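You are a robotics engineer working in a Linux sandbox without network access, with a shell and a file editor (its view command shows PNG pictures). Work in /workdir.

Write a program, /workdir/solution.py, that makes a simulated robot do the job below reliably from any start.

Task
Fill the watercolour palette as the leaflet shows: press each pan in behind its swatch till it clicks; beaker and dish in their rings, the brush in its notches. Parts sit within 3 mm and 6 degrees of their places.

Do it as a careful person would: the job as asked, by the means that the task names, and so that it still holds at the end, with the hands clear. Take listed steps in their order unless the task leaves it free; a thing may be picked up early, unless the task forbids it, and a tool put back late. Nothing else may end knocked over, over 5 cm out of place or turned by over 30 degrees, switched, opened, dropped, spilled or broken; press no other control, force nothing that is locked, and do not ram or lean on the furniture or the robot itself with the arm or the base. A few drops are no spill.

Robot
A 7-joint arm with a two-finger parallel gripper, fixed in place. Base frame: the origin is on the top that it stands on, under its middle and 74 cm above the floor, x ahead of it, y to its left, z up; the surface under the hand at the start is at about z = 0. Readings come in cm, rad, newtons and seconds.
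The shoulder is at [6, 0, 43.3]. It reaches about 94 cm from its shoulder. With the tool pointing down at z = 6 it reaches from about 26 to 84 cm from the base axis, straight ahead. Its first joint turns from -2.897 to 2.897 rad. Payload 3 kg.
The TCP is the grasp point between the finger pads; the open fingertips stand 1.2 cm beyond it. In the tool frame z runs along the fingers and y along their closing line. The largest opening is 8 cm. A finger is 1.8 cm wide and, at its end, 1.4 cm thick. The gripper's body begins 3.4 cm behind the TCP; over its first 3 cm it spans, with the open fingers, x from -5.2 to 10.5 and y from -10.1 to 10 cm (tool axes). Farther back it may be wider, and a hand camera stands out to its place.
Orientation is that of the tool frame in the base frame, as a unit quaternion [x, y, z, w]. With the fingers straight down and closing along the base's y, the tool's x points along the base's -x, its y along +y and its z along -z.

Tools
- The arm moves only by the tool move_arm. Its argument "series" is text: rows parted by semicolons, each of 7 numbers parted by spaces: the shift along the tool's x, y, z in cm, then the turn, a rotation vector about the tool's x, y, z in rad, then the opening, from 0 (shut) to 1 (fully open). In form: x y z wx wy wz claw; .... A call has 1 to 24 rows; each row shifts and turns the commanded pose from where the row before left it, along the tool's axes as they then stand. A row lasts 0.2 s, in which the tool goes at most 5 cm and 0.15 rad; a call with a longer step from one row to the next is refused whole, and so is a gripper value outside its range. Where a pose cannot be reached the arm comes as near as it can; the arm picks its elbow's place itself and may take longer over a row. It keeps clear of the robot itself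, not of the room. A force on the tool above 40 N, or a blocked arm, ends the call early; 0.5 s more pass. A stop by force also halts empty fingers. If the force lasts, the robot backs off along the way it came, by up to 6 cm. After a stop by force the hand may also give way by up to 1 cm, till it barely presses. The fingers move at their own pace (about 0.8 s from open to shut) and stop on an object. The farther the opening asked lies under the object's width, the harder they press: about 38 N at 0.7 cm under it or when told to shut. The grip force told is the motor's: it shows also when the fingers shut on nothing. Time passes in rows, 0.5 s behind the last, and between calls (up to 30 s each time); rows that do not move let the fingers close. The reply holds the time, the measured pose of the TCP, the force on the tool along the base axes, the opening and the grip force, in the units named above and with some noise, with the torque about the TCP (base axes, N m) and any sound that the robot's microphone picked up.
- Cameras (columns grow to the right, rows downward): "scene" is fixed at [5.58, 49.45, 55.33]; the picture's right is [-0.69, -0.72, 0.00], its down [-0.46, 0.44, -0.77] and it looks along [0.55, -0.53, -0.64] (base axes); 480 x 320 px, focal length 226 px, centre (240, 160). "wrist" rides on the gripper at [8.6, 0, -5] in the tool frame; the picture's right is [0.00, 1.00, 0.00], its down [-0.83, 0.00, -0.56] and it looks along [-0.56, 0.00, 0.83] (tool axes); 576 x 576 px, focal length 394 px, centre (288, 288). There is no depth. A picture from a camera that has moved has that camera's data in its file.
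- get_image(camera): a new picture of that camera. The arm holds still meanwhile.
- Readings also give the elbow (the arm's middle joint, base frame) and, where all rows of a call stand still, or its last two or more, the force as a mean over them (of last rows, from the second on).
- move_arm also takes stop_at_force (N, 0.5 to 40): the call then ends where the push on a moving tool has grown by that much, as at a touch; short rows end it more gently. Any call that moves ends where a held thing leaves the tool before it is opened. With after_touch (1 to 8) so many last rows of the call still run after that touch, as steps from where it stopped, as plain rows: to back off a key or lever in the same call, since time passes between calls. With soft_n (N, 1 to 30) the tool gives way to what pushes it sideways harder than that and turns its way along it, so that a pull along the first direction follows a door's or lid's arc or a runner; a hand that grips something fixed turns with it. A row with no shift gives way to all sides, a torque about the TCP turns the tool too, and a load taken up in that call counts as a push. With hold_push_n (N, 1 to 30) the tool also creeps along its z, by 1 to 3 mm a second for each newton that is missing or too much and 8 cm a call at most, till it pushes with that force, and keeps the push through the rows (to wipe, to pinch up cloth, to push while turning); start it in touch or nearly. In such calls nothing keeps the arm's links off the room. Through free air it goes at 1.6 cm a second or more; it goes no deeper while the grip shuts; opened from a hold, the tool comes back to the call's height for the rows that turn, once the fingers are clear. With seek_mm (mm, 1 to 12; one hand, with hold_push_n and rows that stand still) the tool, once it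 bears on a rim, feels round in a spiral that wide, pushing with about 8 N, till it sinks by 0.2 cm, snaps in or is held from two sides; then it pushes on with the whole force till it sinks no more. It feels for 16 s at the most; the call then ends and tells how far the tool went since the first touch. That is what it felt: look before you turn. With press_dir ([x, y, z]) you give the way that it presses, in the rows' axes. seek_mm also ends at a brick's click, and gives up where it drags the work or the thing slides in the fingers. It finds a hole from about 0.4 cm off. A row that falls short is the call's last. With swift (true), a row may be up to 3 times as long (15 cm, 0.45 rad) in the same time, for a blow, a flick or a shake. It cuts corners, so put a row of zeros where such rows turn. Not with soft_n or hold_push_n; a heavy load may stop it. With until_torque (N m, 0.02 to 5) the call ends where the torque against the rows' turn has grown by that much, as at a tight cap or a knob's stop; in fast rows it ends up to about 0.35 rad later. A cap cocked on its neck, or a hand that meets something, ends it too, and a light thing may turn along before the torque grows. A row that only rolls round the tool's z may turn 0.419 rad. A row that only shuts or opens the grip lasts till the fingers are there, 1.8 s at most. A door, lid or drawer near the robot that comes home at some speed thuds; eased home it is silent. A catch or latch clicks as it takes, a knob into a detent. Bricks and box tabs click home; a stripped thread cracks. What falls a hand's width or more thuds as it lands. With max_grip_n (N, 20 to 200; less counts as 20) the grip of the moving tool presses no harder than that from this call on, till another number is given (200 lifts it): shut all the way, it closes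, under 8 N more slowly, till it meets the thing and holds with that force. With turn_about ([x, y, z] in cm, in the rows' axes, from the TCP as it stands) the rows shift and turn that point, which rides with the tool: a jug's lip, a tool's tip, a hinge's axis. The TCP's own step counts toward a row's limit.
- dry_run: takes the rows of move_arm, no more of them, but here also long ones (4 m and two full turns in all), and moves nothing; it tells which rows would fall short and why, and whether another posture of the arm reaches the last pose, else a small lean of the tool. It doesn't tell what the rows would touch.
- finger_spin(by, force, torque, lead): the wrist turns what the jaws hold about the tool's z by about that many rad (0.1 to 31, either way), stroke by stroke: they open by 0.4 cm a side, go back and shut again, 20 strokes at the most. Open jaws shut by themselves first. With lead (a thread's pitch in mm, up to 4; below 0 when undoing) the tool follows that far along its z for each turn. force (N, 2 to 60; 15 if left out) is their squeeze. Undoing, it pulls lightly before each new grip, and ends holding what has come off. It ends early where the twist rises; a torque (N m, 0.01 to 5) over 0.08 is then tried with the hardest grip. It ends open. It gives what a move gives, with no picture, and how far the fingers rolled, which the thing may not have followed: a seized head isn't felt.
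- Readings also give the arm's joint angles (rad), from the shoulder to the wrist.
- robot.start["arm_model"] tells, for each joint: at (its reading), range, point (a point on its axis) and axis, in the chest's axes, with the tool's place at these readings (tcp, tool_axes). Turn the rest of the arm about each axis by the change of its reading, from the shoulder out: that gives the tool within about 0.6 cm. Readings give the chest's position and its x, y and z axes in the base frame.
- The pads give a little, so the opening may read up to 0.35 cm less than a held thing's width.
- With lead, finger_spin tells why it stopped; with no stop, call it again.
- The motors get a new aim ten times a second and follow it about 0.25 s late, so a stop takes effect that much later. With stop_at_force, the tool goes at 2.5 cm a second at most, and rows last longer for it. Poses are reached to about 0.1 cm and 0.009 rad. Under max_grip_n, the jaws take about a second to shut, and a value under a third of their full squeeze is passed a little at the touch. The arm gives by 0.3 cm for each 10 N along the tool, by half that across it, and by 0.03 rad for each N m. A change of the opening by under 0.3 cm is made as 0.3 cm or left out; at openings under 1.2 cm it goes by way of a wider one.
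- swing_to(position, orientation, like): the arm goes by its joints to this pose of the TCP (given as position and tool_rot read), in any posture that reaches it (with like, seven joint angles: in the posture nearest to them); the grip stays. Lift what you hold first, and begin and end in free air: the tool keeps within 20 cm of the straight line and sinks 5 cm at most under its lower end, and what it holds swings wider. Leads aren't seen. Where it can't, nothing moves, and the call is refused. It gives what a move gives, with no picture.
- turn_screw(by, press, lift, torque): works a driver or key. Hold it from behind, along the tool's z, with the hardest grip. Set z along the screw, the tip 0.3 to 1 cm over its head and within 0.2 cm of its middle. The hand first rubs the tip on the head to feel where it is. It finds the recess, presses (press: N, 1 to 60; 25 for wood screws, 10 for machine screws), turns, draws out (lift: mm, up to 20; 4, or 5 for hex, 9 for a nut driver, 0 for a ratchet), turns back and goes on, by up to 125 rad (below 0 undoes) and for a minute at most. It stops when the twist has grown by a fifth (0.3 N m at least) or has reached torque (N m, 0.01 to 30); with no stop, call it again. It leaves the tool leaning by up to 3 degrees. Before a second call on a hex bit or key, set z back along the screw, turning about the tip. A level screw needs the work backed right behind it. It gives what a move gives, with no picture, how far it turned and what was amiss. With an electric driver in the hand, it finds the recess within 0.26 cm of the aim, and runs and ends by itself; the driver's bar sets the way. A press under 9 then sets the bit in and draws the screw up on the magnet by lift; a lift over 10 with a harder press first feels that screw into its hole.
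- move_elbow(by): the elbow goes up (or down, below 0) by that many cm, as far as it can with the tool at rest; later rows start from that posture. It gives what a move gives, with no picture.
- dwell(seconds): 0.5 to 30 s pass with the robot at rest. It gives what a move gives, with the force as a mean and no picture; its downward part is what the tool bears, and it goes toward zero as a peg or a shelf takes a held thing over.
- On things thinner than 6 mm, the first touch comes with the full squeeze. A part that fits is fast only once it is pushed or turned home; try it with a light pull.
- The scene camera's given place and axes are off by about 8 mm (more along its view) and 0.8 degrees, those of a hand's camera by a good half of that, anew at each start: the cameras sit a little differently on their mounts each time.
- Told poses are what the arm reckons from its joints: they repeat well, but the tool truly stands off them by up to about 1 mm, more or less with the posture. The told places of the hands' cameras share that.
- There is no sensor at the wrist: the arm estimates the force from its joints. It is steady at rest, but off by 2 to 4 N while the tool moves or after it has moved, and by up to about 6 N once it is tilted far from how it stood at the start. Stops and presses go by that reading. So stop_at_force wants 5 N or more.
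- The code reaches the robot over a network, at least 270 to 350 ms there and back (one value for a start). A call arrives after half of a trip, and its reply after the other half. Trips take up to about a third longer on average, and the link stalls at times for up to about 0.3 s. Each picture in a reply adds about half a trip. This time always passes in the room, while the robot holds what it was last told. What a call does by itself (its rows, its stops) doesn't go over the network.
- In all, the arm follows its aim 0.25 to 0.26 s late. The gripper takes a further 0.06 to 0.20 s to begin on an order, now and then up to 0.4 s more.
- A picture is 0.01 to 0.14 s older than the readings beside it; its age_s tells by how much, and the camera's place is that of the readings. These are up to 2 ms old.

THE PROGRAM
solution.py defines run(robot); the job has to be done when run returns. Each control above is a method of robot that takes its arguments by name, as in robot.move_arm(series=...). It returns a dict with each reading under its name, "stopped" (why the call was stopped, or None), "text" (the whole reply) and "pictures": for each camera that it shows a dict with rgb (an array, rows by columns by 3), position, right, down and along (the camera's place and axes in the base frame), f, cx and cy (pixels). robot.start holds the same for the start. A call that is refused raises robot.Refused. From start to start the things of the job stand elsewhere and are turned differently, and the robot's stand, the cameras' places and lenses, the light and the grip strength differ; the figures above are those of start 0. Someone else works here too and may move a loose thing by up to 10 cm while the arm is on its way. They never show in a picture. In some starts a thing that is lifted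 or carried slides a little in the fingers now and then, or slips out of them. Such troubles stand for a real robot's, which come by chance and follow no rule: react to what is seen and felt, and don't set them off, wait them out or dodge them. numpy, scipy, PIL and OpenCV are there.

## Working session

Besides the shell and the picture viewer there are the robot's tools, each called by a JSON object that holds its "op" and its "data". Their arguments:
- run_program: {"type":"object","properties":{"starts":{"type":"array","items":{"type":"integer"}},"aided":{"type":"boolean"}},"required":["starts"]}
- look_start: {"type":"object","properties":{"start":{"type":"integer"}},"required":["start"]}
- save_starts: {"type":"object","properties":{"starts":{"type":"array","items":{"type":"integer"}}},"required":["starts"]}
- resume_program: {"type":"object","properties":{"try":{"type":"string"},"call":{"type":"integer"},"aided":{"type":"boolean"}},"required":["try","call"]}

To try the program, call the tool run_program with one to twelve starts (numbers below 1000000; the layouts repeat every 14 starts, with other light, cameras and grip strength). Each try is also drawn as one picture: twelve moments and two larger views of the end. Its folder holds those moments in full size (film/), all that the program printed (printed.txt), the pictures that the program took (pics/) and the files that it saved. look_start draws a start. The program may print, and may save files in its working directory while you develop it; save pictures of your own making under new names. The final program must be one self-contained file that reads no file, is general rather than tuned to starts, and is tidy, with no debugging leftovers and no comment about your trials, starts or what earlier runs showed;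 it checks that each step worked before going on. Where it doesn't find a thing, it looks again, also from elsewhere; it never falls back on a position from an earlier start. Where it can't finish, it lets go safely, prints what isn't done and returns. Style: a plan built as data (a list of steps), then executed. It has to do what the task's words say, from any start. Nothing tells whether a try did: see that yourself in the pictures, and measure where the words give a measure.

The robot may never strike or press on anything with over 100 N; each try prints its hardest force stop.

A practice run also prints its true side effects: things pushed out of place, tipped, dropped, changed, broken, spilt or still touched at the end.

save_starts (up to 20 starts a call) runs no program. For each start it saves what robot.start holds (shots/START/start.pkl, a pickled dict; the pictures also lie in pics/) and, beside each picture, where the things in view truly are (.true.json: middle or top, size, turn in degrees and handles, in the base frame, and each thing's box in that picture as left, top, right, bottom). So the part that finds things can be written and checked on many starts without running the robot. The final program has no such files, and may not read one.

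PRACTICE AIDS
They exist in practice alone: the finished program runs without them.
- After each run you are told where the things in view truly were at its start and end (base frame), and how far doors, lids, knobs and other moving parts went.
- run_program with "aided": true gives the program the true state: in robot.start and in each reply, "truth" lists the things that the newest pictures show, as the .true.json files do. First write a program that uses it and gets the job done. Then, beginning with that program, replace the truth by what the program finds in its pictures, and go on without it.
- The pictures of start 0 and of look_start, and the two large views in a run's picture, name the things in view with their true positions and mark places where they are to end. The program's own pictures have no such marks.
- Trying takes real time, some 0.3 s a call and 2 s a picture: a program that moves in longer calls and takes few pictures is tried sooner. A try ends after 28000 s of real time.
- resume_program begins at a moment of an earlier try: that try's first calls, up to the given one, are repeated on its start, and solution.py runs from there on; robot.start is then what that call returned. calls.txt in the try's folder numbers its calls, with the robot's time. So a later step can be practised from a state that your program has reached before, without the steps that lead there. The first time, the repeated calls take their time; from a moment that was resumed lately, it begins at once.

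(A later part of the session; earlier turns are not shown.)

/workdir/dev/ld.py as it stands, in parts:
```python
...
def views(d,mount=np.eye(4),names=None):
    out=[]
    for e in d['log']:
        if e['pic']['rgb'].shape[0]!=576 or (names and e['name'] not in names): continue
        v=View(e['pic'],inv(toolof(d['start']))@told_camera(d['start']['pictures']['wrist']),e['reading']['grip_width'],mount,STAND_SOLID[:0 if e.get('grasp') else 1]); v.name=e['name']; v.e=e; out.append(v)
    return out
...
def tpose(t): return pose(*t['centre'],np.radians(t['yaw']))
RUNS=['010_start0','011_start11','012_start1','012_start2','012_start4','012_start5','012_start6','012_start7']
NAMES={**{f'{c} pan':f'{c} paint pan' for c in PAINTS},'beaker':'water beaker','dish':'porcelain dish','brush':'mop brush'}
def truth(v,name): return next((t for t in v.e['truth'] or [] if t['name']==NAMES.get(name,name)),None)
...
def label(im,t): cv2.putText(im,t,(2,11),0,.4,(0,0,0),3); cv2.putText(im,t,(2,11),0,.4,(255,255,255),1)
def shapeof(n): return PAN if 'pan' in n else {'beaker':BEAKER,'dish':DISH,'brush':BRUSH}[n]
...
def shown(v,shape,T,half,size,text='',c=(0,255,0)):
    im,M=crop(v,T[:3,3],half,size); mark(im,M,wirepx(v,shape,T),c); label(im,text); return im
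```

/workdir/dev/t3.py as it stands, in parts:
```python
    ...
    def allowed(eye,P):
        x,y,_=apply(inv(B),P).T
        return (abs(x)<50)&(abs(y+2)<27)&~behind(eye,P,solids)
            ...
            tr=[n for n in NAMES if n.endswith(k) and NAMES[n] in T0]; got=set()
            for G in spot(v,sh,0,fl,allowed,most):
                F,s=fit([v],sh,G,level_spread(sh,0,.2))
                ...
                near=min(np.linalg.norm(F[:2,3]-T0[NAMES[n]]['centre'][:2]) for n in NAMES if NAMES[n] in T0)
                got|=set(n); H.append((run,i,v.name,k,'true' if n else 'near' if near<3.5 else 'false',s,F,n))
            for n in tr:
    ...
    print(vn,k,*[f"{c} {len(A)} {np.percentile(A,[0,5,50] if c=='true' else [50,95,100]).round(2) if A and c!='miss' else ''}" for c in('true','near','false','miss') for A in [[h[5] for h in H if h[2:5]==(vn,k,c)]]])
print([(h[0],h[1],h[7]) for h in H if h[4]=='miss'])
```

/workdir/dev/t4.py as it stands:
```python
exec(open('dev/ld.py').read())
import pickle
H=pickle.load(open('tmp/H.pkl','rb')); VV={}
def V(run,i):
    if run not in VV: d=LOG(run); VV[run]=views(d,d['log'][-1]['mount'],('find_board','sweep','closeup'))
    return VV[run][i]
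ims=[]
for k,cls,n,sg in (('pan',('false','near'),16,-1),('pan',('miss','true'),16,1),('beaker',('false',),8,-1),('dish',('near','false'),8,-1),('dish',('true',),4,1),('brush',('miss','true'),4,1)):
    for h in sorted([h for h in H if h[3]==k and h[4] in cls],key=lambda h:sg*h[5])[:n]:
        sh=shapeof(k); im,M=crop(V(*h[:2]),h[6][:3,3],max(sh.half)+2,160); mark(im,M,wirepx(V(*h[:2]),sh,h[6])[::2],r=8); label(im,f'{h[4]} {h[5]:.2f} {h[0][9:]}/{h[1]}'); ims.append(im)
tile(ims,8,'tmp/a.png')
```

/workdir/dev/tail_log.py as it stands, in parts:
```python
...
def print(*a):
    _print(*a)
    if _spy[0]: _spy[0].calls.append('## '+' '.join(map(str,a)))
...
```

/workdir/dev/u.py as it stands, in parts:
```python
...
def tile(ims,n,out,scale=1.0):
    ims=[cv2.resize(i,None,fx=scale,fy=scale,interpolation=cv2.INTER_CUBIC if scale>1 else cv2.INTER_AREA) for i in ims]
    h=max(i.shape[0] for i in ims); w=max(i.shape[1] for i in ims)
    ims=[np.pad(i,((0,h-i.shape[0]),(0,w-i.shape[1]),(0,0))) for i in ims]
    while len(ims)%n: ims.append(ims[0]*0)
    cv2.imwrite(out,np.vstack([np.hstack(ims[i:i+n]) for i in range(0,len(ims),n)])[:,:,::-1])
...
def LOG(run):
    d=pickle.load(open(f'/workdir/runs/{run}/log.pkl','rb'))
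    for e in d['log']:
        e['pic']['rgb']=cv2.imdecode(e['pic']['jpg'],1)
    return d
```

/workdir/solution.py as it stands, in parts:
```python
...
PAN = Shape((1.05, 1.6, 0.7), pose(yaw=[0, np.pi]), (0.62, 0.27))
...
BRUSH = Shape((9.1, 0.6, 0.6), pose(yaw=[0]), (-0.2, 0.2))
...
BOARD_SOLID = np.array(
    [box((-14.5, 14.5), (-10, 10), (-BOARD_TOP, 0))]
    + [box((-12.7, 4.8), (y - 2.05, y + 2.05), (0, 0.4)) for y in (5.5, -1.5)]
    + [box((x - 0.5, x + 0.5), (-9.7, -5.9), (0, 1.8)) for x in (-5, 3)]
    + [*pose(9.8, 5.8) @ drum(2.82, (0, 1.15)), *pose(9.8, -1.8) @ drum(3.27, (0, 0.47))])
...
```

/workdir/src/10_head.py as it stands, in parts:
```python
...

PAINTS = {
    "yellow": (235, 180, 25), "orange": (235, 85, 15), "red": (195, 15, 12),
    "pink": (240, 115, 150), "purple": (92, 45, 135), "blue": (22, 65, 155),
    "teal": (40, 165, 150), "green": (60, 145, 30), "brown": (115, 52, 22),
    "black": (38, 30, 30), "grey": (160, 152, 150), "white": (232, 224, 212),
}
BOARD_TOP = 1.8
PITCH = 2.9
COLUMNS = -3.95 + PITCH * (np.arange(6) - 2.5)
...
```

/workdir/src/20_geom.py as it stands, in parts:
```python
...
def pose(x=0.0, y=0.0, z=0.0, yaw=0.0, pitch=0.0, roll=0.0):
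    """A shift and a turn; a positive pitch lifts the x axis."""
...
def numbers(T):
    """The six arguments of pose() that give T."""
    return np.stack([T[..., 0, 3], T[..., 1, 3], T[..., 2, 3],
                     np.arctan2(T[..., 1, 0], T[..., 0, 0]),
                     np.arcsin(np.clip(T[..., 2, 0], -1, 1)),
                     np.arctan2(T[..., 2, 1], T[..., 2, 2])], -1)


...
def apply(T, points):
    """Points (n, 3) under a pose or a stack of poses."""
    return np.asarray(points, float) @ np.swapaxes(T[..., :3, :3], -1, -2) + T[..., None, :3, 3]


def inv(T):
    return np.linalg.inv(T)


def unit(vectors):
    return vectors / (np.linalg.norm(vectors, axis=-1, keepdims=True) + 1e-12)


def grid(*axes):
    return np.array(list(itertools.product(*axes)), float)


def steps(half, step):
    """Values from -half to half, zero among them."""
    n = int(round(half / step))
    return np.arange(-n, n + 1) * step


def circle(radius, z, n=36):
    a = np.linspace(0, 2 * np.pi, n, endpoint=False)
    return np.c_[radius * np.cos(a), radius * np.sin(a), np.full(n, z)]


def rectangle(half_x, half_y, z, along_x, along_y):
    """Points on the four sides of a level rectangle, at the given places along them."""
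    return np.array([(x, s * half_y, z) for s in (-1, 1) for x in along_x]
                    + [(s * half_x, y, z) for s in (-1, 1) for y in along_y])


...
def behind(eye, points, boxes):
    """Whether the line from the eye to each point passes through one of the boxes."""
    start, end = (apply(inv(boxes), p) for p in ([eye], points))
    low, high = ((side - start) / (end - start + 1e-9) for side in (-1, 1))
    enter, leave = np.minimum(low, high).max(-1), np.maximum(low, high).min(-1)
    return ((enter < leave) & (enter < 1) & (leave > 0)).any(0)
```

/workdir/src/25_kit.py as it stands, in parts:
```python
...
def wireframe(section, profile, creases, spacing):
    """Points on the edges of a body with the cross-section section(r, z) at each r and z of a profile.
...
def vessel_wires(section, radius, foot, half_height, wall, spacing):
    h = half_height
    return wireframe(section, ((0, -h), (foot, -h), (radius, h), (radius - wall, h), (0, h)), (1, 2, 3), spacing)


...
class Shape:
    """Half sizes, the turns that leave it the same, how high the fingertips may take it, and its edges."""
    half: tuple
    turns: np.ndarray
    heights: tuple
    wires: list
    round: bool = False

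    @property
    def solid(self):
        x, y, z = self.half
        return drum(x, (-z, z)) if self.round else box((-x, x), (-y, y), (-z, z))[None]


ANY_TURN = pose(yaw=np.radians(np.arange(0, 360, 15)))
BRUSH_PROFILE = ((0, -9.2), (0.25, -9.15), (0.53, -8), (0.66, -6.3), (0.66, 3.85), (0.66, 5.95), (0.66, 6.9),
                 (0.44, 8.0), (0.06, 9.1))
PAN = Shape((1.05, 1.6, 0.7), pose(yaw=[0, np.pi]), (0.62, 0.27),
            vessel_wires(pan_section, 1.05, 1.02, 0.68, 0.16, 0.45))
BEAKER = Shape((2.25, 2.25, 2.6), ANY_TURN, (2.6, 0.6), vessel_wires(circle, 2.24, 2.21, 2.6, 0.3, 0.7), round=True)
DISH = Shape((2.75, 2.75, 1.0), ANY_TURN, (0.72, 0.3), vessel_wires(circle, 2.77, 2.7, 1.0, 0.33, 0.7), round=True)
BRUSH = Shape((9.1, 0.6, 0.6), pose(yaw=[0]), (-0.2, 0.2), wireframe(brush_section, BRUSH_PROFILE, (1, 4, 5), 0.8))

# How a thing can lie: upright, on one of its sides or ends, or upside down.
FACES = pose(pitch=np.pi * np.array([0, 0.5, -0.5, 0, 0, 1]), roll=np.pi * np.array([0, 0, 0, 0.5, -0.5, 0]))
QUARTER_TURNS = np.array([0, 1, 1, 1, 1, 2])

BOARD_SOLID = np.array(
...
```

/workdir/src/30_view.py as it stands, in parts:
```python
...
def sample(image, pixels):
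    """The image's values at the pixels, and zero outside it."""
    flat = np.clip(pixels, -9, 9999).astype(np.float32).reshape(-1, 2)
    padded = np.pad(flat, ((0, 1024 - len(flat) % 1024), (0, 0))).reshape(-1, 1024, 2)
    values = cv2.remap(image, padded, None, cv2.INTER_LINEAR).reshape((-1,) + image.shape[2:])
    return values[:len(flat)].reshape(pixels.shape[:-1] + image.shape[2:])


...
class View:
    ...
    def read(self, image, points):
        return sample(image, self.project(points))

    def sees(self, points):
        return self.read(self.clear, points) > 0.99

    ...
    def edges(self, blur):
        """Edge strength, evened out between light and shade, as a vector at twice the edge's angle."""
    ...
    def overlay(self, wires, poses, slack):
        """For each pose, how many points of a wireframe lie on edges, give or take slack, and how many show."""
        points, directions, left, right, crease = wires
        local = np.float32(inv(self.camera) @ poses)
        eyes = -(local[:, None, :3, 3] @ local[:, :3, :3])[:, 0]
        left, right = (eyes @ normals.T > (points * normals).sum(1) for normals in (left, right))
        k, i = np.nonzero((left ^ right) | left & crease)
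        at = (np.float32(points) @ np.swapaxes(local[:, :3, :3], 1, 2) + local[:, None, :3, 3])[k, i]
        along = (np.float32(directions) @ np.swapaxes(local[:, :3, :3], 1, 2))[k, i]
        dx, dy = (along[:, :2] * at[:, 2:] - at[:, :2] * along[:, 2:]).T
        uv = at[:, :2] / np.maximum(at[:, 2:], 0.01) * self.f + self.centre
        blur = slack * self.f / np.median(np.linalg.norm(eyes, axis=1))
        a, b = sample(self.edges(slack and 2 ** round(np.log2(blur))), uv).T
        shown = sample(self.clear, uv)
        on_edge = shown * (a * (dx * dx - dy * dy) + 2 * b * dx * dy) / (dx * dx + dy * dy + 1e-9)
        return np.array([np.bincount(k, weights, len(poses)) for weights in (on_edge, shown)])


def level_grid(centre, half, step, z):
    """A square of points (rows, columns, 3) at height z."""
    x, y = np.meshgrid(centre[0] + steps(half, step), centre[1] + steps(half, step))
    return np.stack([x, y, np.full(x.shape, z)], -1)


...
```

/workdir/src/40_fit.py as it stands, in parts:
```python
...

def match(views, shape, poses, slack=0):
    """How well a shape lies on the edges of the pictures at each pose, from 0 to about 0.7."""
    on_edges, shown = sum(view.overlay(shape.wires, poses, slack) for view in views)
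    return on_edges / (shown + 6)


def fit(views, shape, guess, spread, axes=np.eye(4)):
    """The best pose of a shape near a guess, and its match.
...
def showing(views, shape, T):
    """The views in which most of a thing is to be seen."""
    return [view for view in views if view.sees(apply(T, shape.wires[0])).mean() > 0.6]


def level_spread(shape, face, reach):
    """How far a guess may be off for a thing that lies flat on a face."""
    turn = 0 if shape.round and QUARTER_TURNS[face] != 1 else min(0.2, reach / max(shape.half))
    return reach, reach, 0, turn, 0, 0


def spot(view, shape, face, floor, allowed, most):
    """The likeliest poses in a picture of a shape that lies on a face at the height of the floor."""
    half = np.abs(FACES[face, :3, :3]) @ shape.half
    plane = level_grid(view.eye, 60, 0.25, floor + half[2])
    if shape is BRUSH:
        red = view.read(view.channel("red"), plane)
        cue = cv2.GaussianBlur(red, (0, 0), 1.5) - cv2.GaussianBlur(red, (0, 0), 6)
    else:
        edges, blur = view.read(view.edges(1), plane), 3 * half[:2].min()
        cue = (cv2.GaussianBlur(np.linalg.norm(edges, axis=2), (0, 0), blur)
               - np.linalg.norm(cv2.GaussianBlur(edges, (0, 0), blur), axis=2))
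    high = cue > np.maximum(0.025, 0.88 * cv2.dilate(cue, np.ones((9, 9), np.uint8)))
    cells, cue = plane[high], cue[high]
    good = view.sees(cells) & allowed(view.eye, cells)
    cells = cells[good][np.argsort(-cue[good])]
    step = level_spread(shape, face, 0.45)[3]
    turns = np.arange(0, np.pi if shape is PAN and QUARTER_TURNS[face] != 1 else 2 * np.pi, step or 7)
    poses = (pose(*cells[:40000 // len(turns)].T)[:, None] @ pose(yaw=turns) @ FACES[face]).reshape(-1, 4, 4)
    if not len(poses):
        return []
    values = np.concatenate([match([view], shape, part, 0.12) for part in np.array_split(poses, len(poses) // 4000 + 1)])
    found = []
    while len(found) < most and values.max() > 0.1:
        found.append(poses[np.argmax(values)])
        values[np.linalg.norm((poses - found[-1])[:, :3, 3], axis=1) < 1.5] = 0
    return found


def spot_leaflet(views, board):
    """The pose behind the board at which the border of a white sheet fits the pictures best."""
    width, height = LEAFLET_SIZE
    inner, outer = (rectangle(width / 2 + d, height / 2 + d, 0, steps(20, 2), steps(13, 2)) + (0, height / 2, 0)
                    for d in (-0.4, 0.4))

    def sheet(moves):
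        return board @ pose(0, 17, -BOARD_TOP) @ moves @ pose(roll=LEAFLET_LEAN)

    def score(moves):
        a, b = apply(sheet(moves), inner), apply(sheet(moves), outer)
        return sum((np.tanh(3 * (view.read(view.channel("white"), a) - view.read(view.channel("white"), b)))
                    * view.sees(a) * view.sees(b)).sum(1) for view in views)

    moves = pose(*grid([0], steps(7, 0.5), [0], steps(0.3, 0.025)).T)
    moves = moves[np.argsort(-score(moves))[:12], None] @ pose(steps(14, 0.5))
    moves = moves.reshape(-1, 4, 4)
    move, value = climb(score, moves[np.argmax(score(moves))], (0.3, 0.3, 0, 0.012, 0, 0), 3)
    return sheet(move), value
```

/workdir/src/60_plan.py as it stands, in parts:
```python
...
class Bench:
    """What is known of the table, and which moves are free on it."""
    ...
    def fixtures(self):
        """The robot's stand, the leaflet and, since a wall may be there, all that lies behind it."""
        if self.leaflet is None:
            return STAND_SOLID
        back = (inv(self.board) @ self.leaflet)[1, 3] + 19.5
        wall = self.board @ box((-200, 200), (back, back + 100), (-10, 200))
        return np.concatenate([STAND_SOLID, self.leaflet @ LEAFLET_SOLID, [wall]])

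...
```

View /workdir/tmp/a.png

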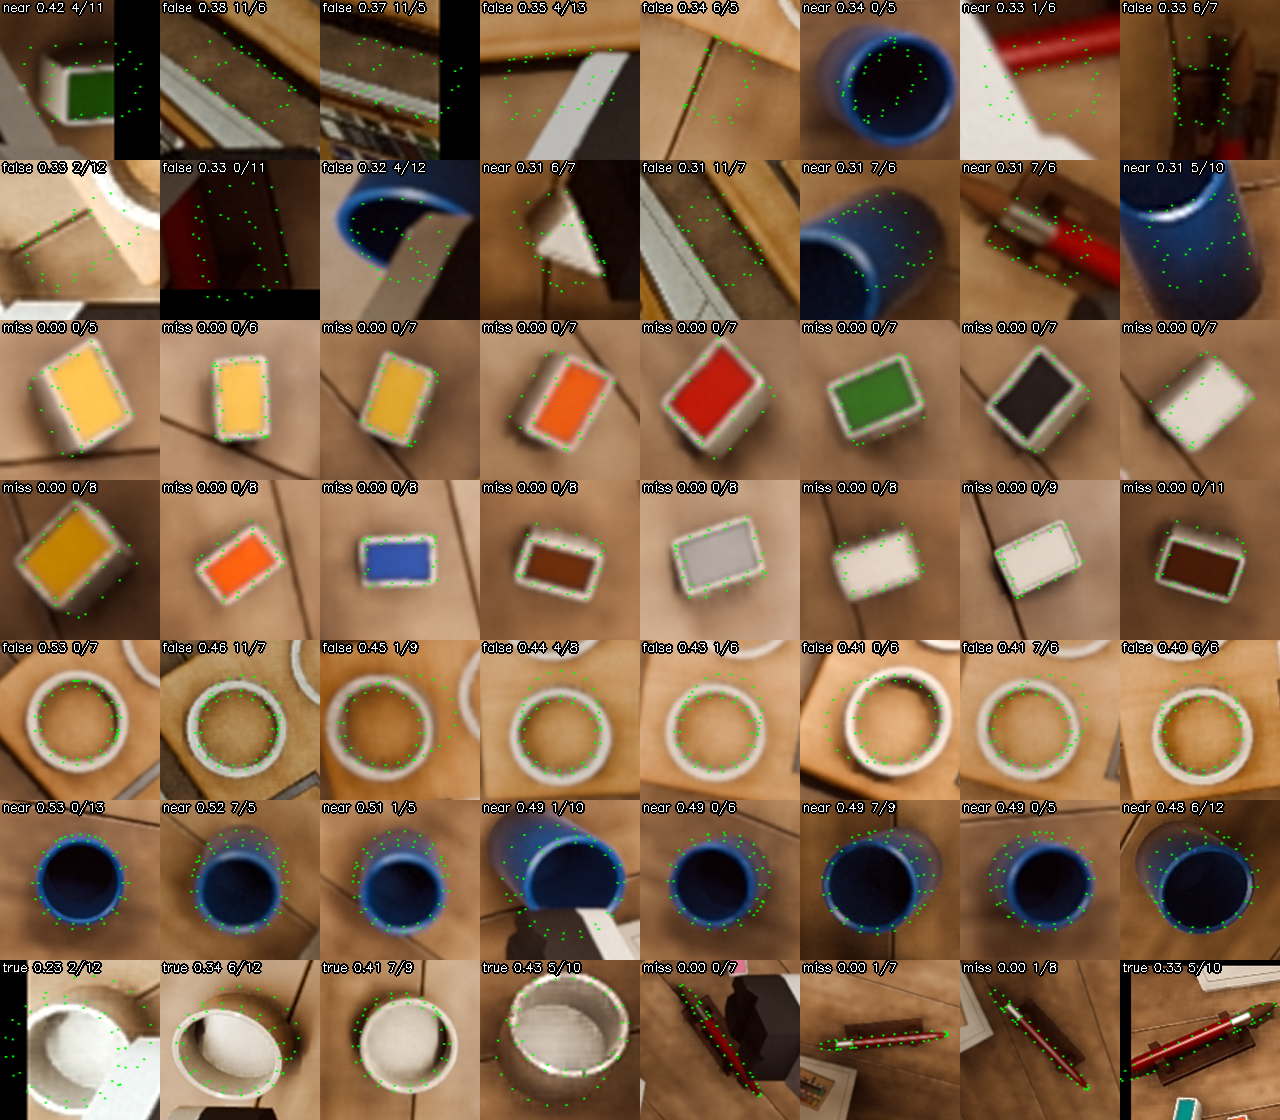

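```bash
cd /workdir && cat > dev/t5.py <<'E'
exec(open('dev/ld.py').read())
import pickle
C=[]
for run in RUNS:
    d=LOG(run); V=views(d,d['log'][-1]['mount'])
    for i,v in enumerate(V):
        e=v.e
        names=[n for n in NAMES if n not in e['done']] if v.name in('sweep','closeup') else [e['current']] if v.name=='watch' and 'put' not in e['who'] else []
        for n in names:
            t=truth(v,n)
            if not t or t['tilt']>3: continue
            sh=shapeof(n); T=tpose(t)
            if not showing([v],sh,T) or np.linalg.norm(v.eye-T[:3,3])>70: continue
            F,s=fit([v],sh,T,level_spread(sh,0,.4))
            P=grid((-.4,0,.4),(-.8,0,.8),[.6]) if sh is PAN else grid(steps(3,1)-2,(-.3,.3),[.4]) if sh is BRUSH else circle(sh.half[0]*.6,sh.half[2],12)
            rim=rectangle(.97,1.52,.68,steps(.7,.35),steps(1.2,.4)); sur=circle(4.5,-T[2,3],24)
            def get(P):
                P=apply(F,P); return v.read(v.rgb,P)[v.sees(P)]
            if len(get(P))<4: continue
            r=get(rim); r=r[np.argsort(r.min(1))[len(r)//2:]]
            kind=v.name if v.name!='watch' else 'near' if V[i-1].name=='watch' and V[i-1].e['current']==n and 'put' not in V[i-1].e['who'] else 'hover'
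            C.append((run,i,kind,n,np.median(get(P),0),np.median(r,0),np.median(get(sur),0)))
        v.channels={}
pickle.dump(C,open('tmp/C.pkl','wb'))
E
python dev/t5.py; cat > dev/t6.py <<'E'
exec(open('dev/ld.py').read())
import pickle
C=pickle.load(open('tmp/C.pkl','rb')); ims=[]
col={**{k+' pan':v for k,v in PAINTS.items()},'beaker':(0,200,255),'dish':(255,255,160),'brush':(255,0,255)}
def plot(f,xr,yr,title,sel=lambda c:True):
    im=np.full((450,450,3),75,'u1')
    def px(x,y): return int((x-xr[0])/(xr[1]-xr[0])*450),int((yr[1]-y)/(yr[1]-yr[0])*450)
    for g in np.arange(-3,3,.5): cv2.line(im,px(g,-9),px(g,9),(95,95,95) if g else (0,0,0)); cv2.line(im,px(-9,g),px(9,g),(95,95,95) if g else (0,0,0))
    for c in C:
        if sel(c): cv2.circle(im,px(*f(*[np.log(a+10) for a in c[4:]])),3 if c[2]!='sweep' else 2,col[c[3]],-1 if c[2]!='sweep' else 1)
    label(im,title); ims.append(im)
ch=lambda p:(p[0]-p[1],p[1]-p[2]); isp=lambda c:'pan' in c[3]
plot(lambda p,r,s:ch(p),(-2,2.7),(-1.7,2.5),'chroma raw')
plot(lambda p,r,s:ch(p-s),(-2.3,2.4),(-2,2.2),'chroma - wood')
plot(lambda p,r,s:ch(p-r),(-2,2.7),(-1.7,2.5),'chroma - rim',isp)
plot(lambda p,r,s:(p[0]-p[1],(p).max()),(-1,2.7),(2.5,6),'r-g vs max',isp)
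plot(lambda p,r,s:(p[0]-p[1],(p-s)[0]),(-1,2.7),(-2,1.5),'r-g vs r/wood',isp)
plot(lambda p,r,s:((p-r)[0]-(p-r)[1],(p-r)[0]),(-1,2.7),(-2.5,1),'r-g vs r/rim',isp)
tile(ims,3,'tmp/a.png')
E
python dev/t6.py
```

```text
(no output)
```

View /workdir/tmp/a.png

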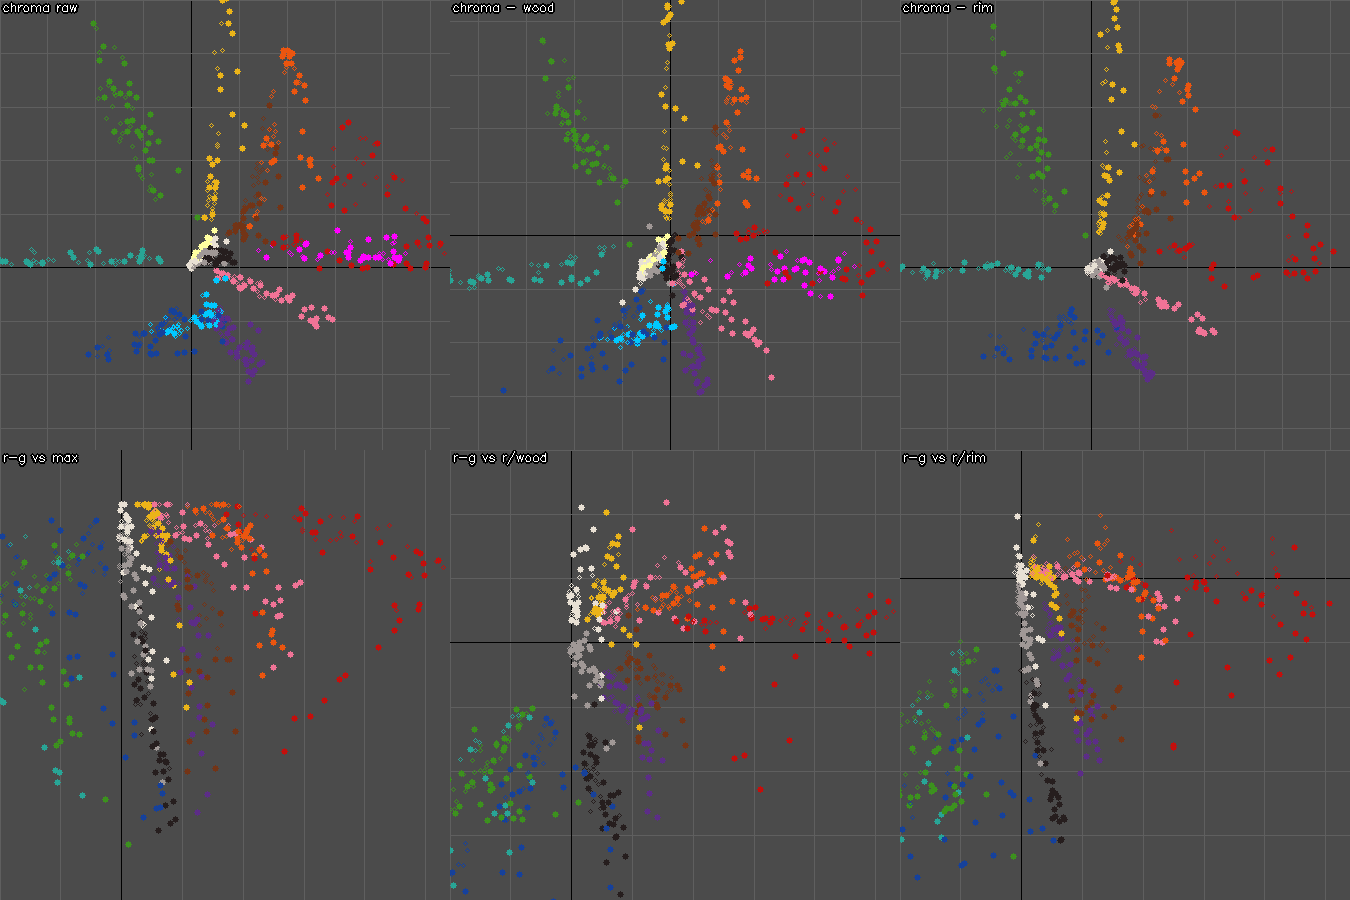

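```bash
cd /workdir && cat > dev/t6.py <<'E'
exec(open('dev/ld.py').read())
import pickle
C=pickle.load(open('tmp/C.pkl','rb'))
def feat(p,r,s):
    p,r,s=(np.log(np.asarray(a,float)+15) for a in(p,r,s)); c=-np.diff(p)
    return np.r_[c/(np.linalg.norm(c)+0.5),p.max()-r.max(),p.max()-s.max()]
names=list(NAMES)
F={run:np.array([np.median([feat(*c[4:]) for c in C if c[0]==run and c[3]==n and c[2] in('sweep','closeup')],0) for n in names]) for run in RUNS}
A=np.array(list(F.values()))
for k,n in enumerate(names): print(n.ljust(11),A[:,k].mean(0).round(2),A[:,k].std(0).round(2),np.median([c[4] for c in C if c[3]==n and c[2] in('sweep','closeup')],0).round(), feat(PAINTS[n[:-4]],PAINTS['white'],(170,125,90)).round(2) if k<12 else '')
print('wood',np.median([c[6] for c in C if c[2] in('sweep','closeup')],0),'rim',np.median([c[5] for c in C if c[2] in('sweep','closeup') and 'pan' in c[3]],0))
for k in (9,10,11): print(names[k],A[:,k,2].round(2),A[:,k,3].round(2))
E
python dev/t6.py
```

```text
yellow pan  [0.16 0.61 0.07 0.35] [0.03 0.08 0.04 0.11] [230. 178.  72.] [0.12 0.75 0.01 0.3 ]
orange pan  [0.44 0.56 0.11 0.34] [0.03 0.11 0.09 0.05] [229.  94.  23.] [0.46 0.6  0.01 0.3 ]
red pan     [0.72 0.24 0.04 0.17] [0.03 0.09 0.11 0.03] [199.  25.   3.] [ 0.79  0.04 -0.16  0.13]
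pink pan    [ 0.46 -0.12  0.05  0.35] [0.08 0.05 0.04 0.14] [215. 124. 141.] [ 0.55 -0.2   0.03  0.32]
purple pan  [ 0.3  -0.47 -0.23 -0.15] [0.04 0.04 0.09 0.06] [133.  87. 154.] [ 0.37 -0.58 -0.5  -0.21]
blue pan    [-0.26 -0.48 -0.18 -0.06] [0.04 0.03 0.13 0.05] [ 55.  85. 159.] [-0.49 -0.48 -0.37 -0.08]
teal pan    [-0.69  0.04 -0.25 -0.08] [0.09 0.03 0.11 0.06] [ 26. 128. 120.] [-0.7   0.05 -0.32 -0.03]
green pan   [-0.34  0.65 -0.37 -0.22] [0.04 0.04 0.11 0.06] [ 53. 127.  21.] [-0.38  0.64 -0.43 -0.15]
brown pan   [ 0.42  0.42 -0.31 -0.24] [0.02 0.1  0.11 0.08] [128.  66.  34.] [ 0.48  0.43 -0.64 -0.35]
black pan   [ 0.23  0.13 -0.98 -0.91] [0.03 0.05 0.14 0.12] [63. 49. 44.] [ 0.25 -0.   -1.54 -1.25]
grey pan    [ 0.06  0.08 -0.15 -0.06] [0.05 0.03 0.04 0.02] [174. 165. 156.] [ 0.09  0.02 -0.34 -0.06]
white pan   [0.07 0.1  0.01 0.3 ] [0.07 0.06 0.09 0.11] [223. 211. 198.] [0.06 0.09 0.   0.29]
beaker      [-0.03 -0.45 -0.79 -1.31] [0.13 0.03 0.18 0.19] [10. 11. 28.] 
dish        [ 0.12  0.18 -0.13  0.1 ] [0.04 0.02 0.05 0.08] [178. 162. 142.] 
brush       [ 0.73  0.06  0.14 -0.11] [0.06 0.03 0.08 0.13] [85.  5.  2.] 
wood [163.475 124.43   84.595] rim [196.977 180.363 167.762]
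black pan [-1.11 -1.17 -1.   -1.15 -0.77 -0.91 -0.84 -0.9 ] [-1.04 -0.98 -0.89 -1.1  -0.95 -0.76 -0.75 -0.86]
grey pan [-0.15 -0.23 -0.12 -0.19 -0.13 -0.16 -0.17 -0.09] [-0.09 -0.04 -0.06 -0.06 -0.08 -0.04 -0.05 -0.04]
white pan [ 0.08  0.04  0.04  0.02 -0.22  0.02  0.05  0.02] [0.42 0.4  0.17 0.19 0.49 0.25 0.24 0.23]
```

```bash
cd /workdir && python - <<'E'
s=open('src/40_fit.py').read()
a=s.index('def spot(view'); b=s.index('def spot_leaflet')
s=s[:a]+'''def tint(colour, ground=WOOD):
    """Hue (two numbers) and brightness of a colour, set against the ground it lies on."""
    logs = [np.log(np.asarray(c, np.float32) + 15) for c in (colour, ground)]
    hue, ground_hue = (h / (np.linalg.norm(h, axis=-1, keepdims=True) + 0.5) for h in map(np.diff, logs))
    brightness = logs[0].max(-1, keepdims=True) - logs[1].max(-1, keepdims=True)
    return np.concatenate([hue - ground_hue, np.tanh(brightness)], -1)


def tint_seen(view, shape, T):
    """The tint of the top of a thing."""
    top = pose(z=0.85 * np.abs(T[2, :3]) @ shape.half) @ T
    patch, ground = apply(top, shape.patch), circle(4.5, 0) + T[:3, 3] * (1, 1, 0)
    return tint(*(np.median(view.read(view.rgb, points)[view.sees(points) | ~view.sees(points).any()], 0)
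                  for points in (patch, ground)))


def spot(view, shape, face, colours, floor, allowed, most):
    """The likeliest poses in a picture of a shape in one of the colours, lying on a face."""
    height = np.abs(FACES[face, 2, :3]) @ shape.half
    plane = level_grid(view.eye, 60, 0.25, floor + 1.85 * height)
    rgb = view.read(view.rgb, plane)
    tints = tint(cv2.GaussianBlur(rgb, (0, 0), 1), cv2.medianBlur(np.uint8(rgb), 45))
    off = np.min([np.linalg.norm(tints - tint(colour), axis=2) for colour in colours], 0)
    likely = np.float32((np.linalg.norm(tints, axis=2) > 0.9 * off) & (off < 0.8) & view.sees(plane))
    cells = plane[cv2.dilate(likely, np.ones((3, 3), np.uint8)) > 0]
    cells = cells[allowed(view.eye, cells)] - (0, 0, 0.85 * height)
    step = level_spread(shape, face, 0.4)[3]
    turns = pose(yaw=np.arange(0, np.pi if shape is PAN and QUARTER_TURNS[face] != 1 else 2 * np.pi, step or 7))
    turns = turns @ FACES[face]
    patches = cells[:, None, None, :2] + apply(turns, shape.patch)[..., :2]
    covered = sample(likely, (patches - plane[0, 0, :2]) / 0.25).mean(-1)
    i, j = np.unravel_index(np.argsort(-covered, None)[:min(30000, np.sum(covered > 0.6))], covered.shape)
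    poses, found = pose(*cells[i].T) @ turns[j], []
    if len(poses):
        parts = np.array_split(poses, len(poses) // 4000 + 1)
        values = covered[i, j] * np.concatenate([match([view], shape, part, 0.1) for part in parts])
        while len(found) < most and values.max() > 0.1:
            found.append(poses[np.argmax(values)])
            values[np.linalg.norm((poses - found[-1])[:, :3, 3], axis=1) < 1.5] = 0
    return found


'''+s[b:]
open('src/40_fit.py','w').write(s)
s=open('src/25_kit.py').read()
s=s.replace('''    """Half sizes, the turns that leave it the same, how high the fingertips may take it, and its edges."""
    half: tuple
    turns: np.ndarray
    heights: tuple
    wires: list
''','''    half: tuple
    turns: np.ndarray  # those that leave it the same
    heights: tuple  # of the fingertips over its foot, in a grasp
    wires: list
    patch: np.ndarray  # points over which its own colour shows
''')
a=s.index('PAN = Shape'); b=s.index('# How a thing can lie')
s=s[:a]+'''PAN = Shape((1.05, 1.6, 0.7), pose(yaw=[0, np.pi]), (0.62, 0.27),
            vessel_wires(pan_section, 1.05, 1.02, 0.68, 0.16, 0.45), grid((-0.4, 0.4), (-0.9, 0, 0.9), [0]))
BEAKER = Shape((2.25, 2.25, 2.6), ANY_TURN, (2.6, 0.6),
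               vessel_wires(circle, 2.24, 2.21, 2.6, 0.3, 0.7), circle(1.3, 0, 8), round=True)
DISH = Shape((2.75, 2.75, 1.0), ANY_TURN, (0.72, 0.3),
             vessel_wires(circle, 2.77, 2.7, 1.0, 0.33, 0.7), circle(1.5, 0, 8), round=True)
BRUSH = Shape((9.1, 0.6, 0.6), pose(yaw=[0]), (-0.2, 0.2),
              wireframe(brush_section, BRUSH_PROFILE, (1, 4, 5), 0.8), grid(range(-8, 4), [0], [0]))

'''+s[b:]
open('src/25_kit.py','w').write(s)
s=open('src/10_head.py').read()
a=s.index('PAINTS = {'); b=s.index('BOARD_TOP')
s=s[:a]+'''PAINTS = {
    "yellow": (232, 180, 55), "orange": (230, 90, 20), "red": (197, 20, 8),
    "pink": (225, 120, 145), "purple": (115, 70, 148), "blue": (42, 78, 157),
    "teal": (32, 140, 130), "green": (55, 132, 25), "brown": (124, 62, 30),
    "black": (56, 45, 41), "grey": (162, 154, 148), "white": (226, 216, 203),
}
WOOD = (163, 124, 85)
'''+s[b:]
open('src/10_head.py','w').write(s)
s=open('dev/t3.py').read()
s=s.replace("spot(v,sh,0,fl,allowed,most)","spot(v,sh,0,COL[k],fl,allowed,most)").replace("H=[]","H=[]; COL={'pan':list(PAINTS.values()),'beaker':[(18,24,60)],'dish':[(195,180,160)],'brush':[(120,12,8)]}")
s=s.replace("'false',s,F,n))","'false',s,F,n,min(np.linalg.norm(tint_seen(v,sh,F)-tint(c)) for c in COL[k])))")
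s=s.replace("print([(h[0],h[1],h[7]) for h in H if h[4]=='miss'])","""    print('      tint',*[f"{c} {np.percentile(A,[50,95,100] if c=='true' else [0,5,50]).round(2) if A else ''}" for c in('true','near','false') for A in [[h[8] for h in H if h[2:5]==(vn,k,c)]]])""")
open('dev/t3.py','w').write(s)
E
time python dev/t3.py | grep -v leaflet; python dev/t4.py
```

```text
6.0s
7.4s
6.0s
6.2s
5.2s
7.1s
6.8s
4.8s
sweep pan true 278 [0.3  0.35 0.43] near 149 [0.24 0.33 0.36] false 119 [0.25 0.33 0.4 ] miss 12 
      tint true [0.13 0.29 0.35] near [0.02 0.1  0.33] false [0.02 0.06 0.24]
sweep beaker true 32 [0.27 0.32 0.6 ] near 19 [0.28 0.32 0.34] false 2 [0.22 0.22 0.22] miss 2 
      tint true [0.21 0.46 0.57] near [0.1  0.11 0.23] false [0.22 0.22 0.25]
sweep dish true 21 [0.25 0.27 0.43] near 33 [0.24 0.36 0.38] false 23 [0.22 0.39 0.41] miss 0 
      tint true [0.08 0.18 0.22] near [0.03 0.05 0.3 ] false [0.17 0.19 0.3 ]
sweep brush true 14 [0.34 0.35 0.46] near 19 [0.31 0.37 0.37] false 42 [0.31 0.38 0.41] miss 2 
      tint true [0.23 0.35 0.35] near [0.05 0.12 0.42] false [0.04 0.17 0.61]
closeup pan true 140 [0.32 0.38 0.48] near 135 [0.21 0.31 0.42] false 116 [0.2  0.28 0.34] miss 2 
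      tint true [0.16 0.32 0.42] near [0.02 0.11 0.26] false [0.03 0.17 0.27]
closeup beaker true 7 [0.63 0.64 0.69] near 6 [0.22 0.27 0.28] false 1 [0.19 0.19 0.19] miss 1 
      tint true [0.23 0.49 0.57] near [0.19 0.2  0.33] false [0.25 0.25 0.25]
closeup dish true 14 [0.24 0.25 0.44] near 11 [0.27 0.35 0.38] false 37 [0.2  0.37 0.4 ] miss 0 
      tint true [0.07 0.2  0.27] near [0.04 0.06 0.37] false [0.19 0.22 0.35]
closeup brush true 6 [0.37 0.39 0.48] near 9 [0.28 0.32 0.33] false 34 [0.23 0.42 0.44] miss 3 
      tint true [0.33 0.35 0.35] near [0.16 0.17 0.32] false [0.19 0.23 0.65]
real	0m54.211s
user	1m16.837s
sys	0m1.867s
```

View /workdir/tmp/a.png

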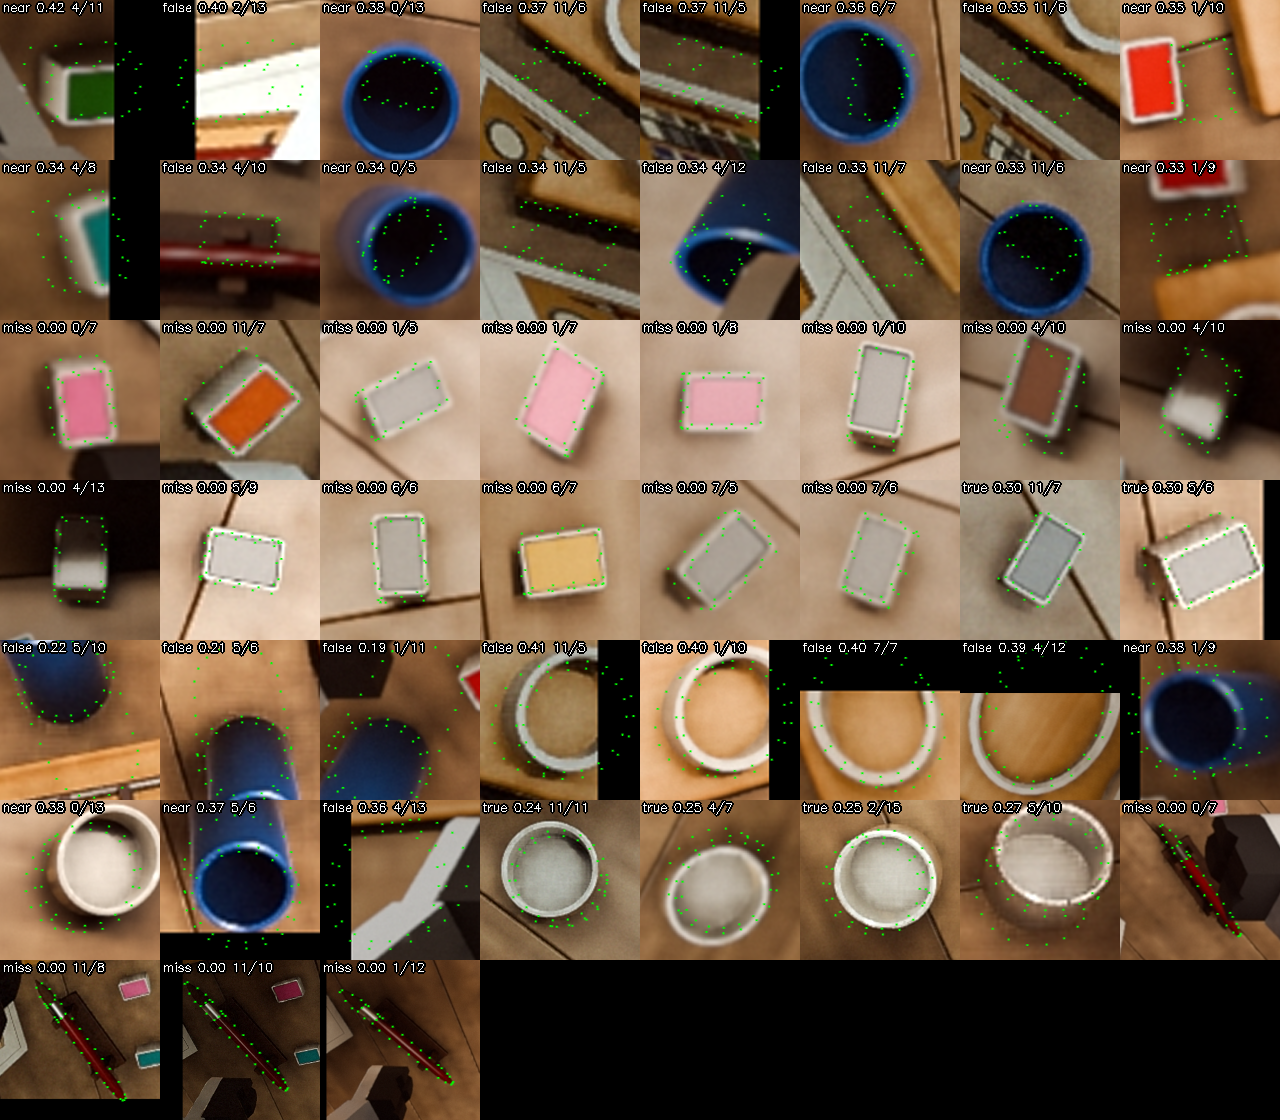

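```bash
cd /workdir && python - <<'E'
s=open('src/40_fit.py').read()
s=s.replace('''    on_edges, shown = sum(view.overlay(shape.wires, poses, slack) for view in views)
    return on_edges / (shown + 6)
''','''    on_edges, shown = sum(view.overlay(shape.wires, poses, slack) for view in views)
    return 0.6 * on_edges.sum(1) / (shown.sum(1) + 4) + 0.4 * (on_edges / (shown + 2)).min(1)
''')
s=s.replace('''    off = np.min([np.linalg.norm(tints - tint(colour), axis=2) for colour in colours], 0)
    likely = np.float32((np.linalg.norm(tints, axis=2) > 0.9 * off) & (off < 0.8) & view.sees(plane))
''','''    wanted = tint(colours)
    along = tints @ unit(wanted).T
    likely = (along > 0.25 * np.linalg.norm(wanted, axis=1)) & (along > 0.6 * np.linalg.norm(tints, axis=2)[..., None])
    likely = np.float32(likely.any(2) & view.sees(plane))
''')
s=s.replace("np.sum(covered > 0.6)","np.sum(covered > 0.5)").replace("values = covered[i, j] * np.concatenate","values = covered[i, j] ** 0.5 * np.concatenate")
s=s.replace('''    return found


def spot_leaflet''','''    return [T for T in found if showing([view], shape, T)]


def spot_leaflet''')
open('src/40_fit.py','w').write(s)
s=open('src/30_view.py').read()
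s=s.replace('''        return np.array([np.bincount(k, weights, len(poses)) for weights in (on_edge, shown)])''','''        kind = 2 * k + (np.abs(directions[i, 0]) > 0.7)
        return np.array([np.bincount(kind, w, 2 * len(poses)).reshape(-1, 2) for w in (on_edge, shown)])''')
open('src/30_view.py','w').write(s)
E
time python dev/t3.py | grep -v leaflet; python dev/t4.py
```

```text
6.5s
7.8s
6.3s
6.4s
5.4s
7.4s
7.6s
5.0s
sweep pan true 279 [0.29 0.35 0.43] near 159 [0.21 0.3  0.34] false 103 [0.2  0.27 0.34] miss 11 
      tint true [0.14 0.29 0.35] near [0.02 0.1  0.29] false [0.04 0.11 0.21]
sweep beaker true 32 [0.21 0.3  0.6 ] near 37 [0.2  0.3  0.33] false 6 [0.19 0.26 0.28] miss 2 
      tint true [0.21 0.45 0.57] near [0.09 0.12 0.36] false [0.22 0.23 0.88]
sweep dish true 20 [0.22 0.23 0.46] near 37 [0.21 0.36 0.39] false 34 [0.22 0.42 0.45] miss 0 
      tint true [0.07 0.19 0.22] near [0.03 0.05 0.21] false [0.13 0.16 0.28]
sweep brush true 15 [0.28 0.28 0.37] near 20 [0.25 0.34 0.34] false 29 [0.25 0.33 0.34] miss 2 
      tint true [0.24 0.37 0.38] near [0.06 0.1  0.29] false [0.06 0.17 0.49]
closeup pan true 141 [0.27 0.36 0.48] near 119 [0.18 0.28 0.34] false 87 [0.18 0.28 0.32] miss 1 
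      tint true [0.16 0.32 0.42] near [0.02 0.1  0.22] false [0.03 0.11 0.24]
closeup beaker true 7 [0.65 0.65 0.7 ] near 8 [0.21 0.24 0.24] false 1 [0.18 0.18 0.18] miss 1 
      tint true [0.23 0.48 0.57] near [0.12 0.15 0.31] false [0.25 0.25 0.25]
closeup dish true 12 [0.25 0.29 0.53] near 14 [0.25 0.38 0.41] false 25 [0.23 0.4  0.41] miss 0 
      tint true [0.11 0.21 0.27] near [0.03 0.05 0.21] false [0.15 0.16 0.26]
closeup brush true 7 [0.35 0.36 0.42] near 9 [0.26 0.33 0.35] false 31 [0.21 0.31 0.37] miss 2 
      tint true [0.33 0.39 0.4 ] near [0.16 0.17 0.27] false [0.14 0.17 0.47]
real	0m57.192s
user	1m27.041s
sys	0m1.701s
```

View /workdir/tmp/a.png

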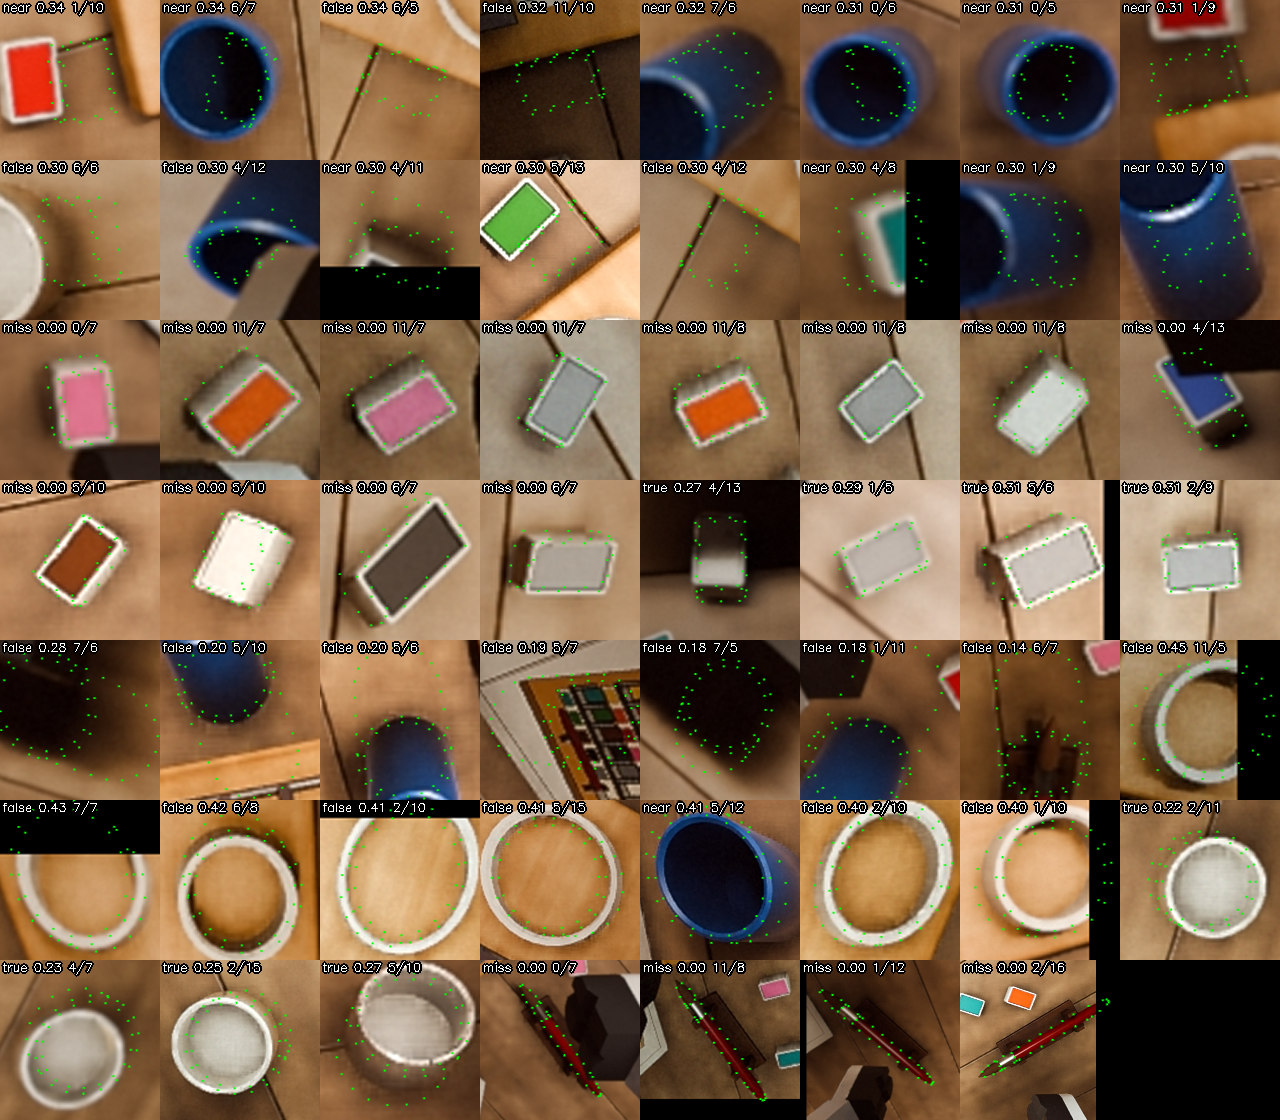

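```bash
cd /workdir && python - <<'E'
s=open('src/40_fit.py').read()
s=s.replace('''    cells = plane[cv2.dilate(likely, np.ones((3, 3), np.uint8)) > 0]
    cells = cells[allowed(view.eye, cells)] - (0, 0, 0.85 * height)
''','''    cells = plane[cv2.dilate(likely, np.ones((3, 3), np.uint8)) > 0] - (0, 0, 0.85 * height)
    cells = cells[allowed(view.eye, cells)]
''')
s=s.replace("min(30000, np.sum(covered > 0.5))","min(10 ** 7 // len(shape.wires[0]), np.sum(covered > 0.5))")
s=s.replace("    poses, found = pose(*cells[i].T)","    if DEBUG: print(len(cells),np.sum(covered>.5),len(i)); DEBUG.append(likely)\n    poses, found = pose(*cells[i].T)")
s=s.replace("def match(","DEBUG=[]\ndef match(",1)
open('src/40_fit.py','w').write(s)
E
cat > dev/t7.py <<'E'
exec(open('dev/ld.py').read())
DEBUG.append(0); ims=[]
for run,i,n in (('011_start11',8,'brush'),('012_start1',12,'brush'),('012_start2',16,'brush'),('011_start11',7,'orange pan'),('012_start5',10,'brown pan')):
    d=LOG(run); V=views(d,d['log'][-1]['mount'],('find_board','sweep','closeup')); v=V[i]; T=tpose(truth(v,n)); sh=shapeof(n); B=v.e['board']
    b=Bench(None,[]); b.board,b.leaflet=B,spot_leaflet(V,B)[0]
    solids=np.concatenate([b.fixtures()[1:],B@BOARD_SOLID[:1]])
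    def allowed(eye,P):
        x,y,_=apply(inv(B),P).T
        return (abs(x)<50)&(abs(y+2)<27)&~behind(eye,P,solids)
    print(run,n,'allowed',allowed(v.eye,T[None,:3,3]),'true',fit([v],sh,T,level_spread(sh,0,.2))[1],match([v],sh,T[None],.1))
    for G in spot(v,sh,0,[(120,12,8)] if sh is BRUSH else list(PAINTS.values()),1.3*(sh is BRUSH),allowed,3): print('  ',numbers(inv(T)@G)[[0,1,3]],match([v],sh,G[None],.1),fit([v],sh,G,level_spread(sh,0,.2))[1])
    ims.append(np.dstack([DEBUG[-1]*255]*3).astype('u1'))
tile(ims,3,'tmp/a.png')
E
python dev/t7.py
```

```text
011_start11 brush allowed [ True] true 0.2701208042636796 [0.227]
4271 38893 26881
   [21.284 -2.323  2.816] [0.239] 0.3248629723759865
   [ 0.284 -0.327 -0.215] [0.249] 0.29970083182298196
   [-3.514  0.046 -3.116] [0.226] 0.2705402893304585
012_start1 brush allowed [ True] true 0.3297528215669503 [0.218]
1224 16659 16659
   [ 0.112 -1.115 -0.126] [0.195] 0.26095103204768494
   [-5.129 -0.717  3.08 ] [0.169] 0.20476199442790813
   [-3.46  -0.879  2.904] [0.142] 0.16778199879781358
012_start2 brush allowed [ True] true 0.27505623686401776 [0.174]
1457 19493 19493
   [-3.287  0.166  3.118] [0.274] 0.3469039786652982
   [-4.33  -1.048  3.118] [0.242] 0.36670954927147986
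011_start11 orange pan allowed [ True] true 0.3711999511798696 [0.274]
15527 141423 113636
   [43.196  8.113  2.912] [0.444] 0.548998866989471
   [42.763 13.687  2.512] [0.411] 0.483260984701585
   [51.774  3.06  -2.771] [0.377] 0.43817188240555666
012_start5 brown pan allowed [ True] true 0.44003139833379834 [0.352]
18016 177403 113636
   [-20.307  13.911  -2.307] [0.464] 0.49448553280362856
   [-26.251  12.203  -2.507] [0.456] 0.496835412276395
   [-4.984  4.94  -2.507] [0.401] 0.47382473578751005
```

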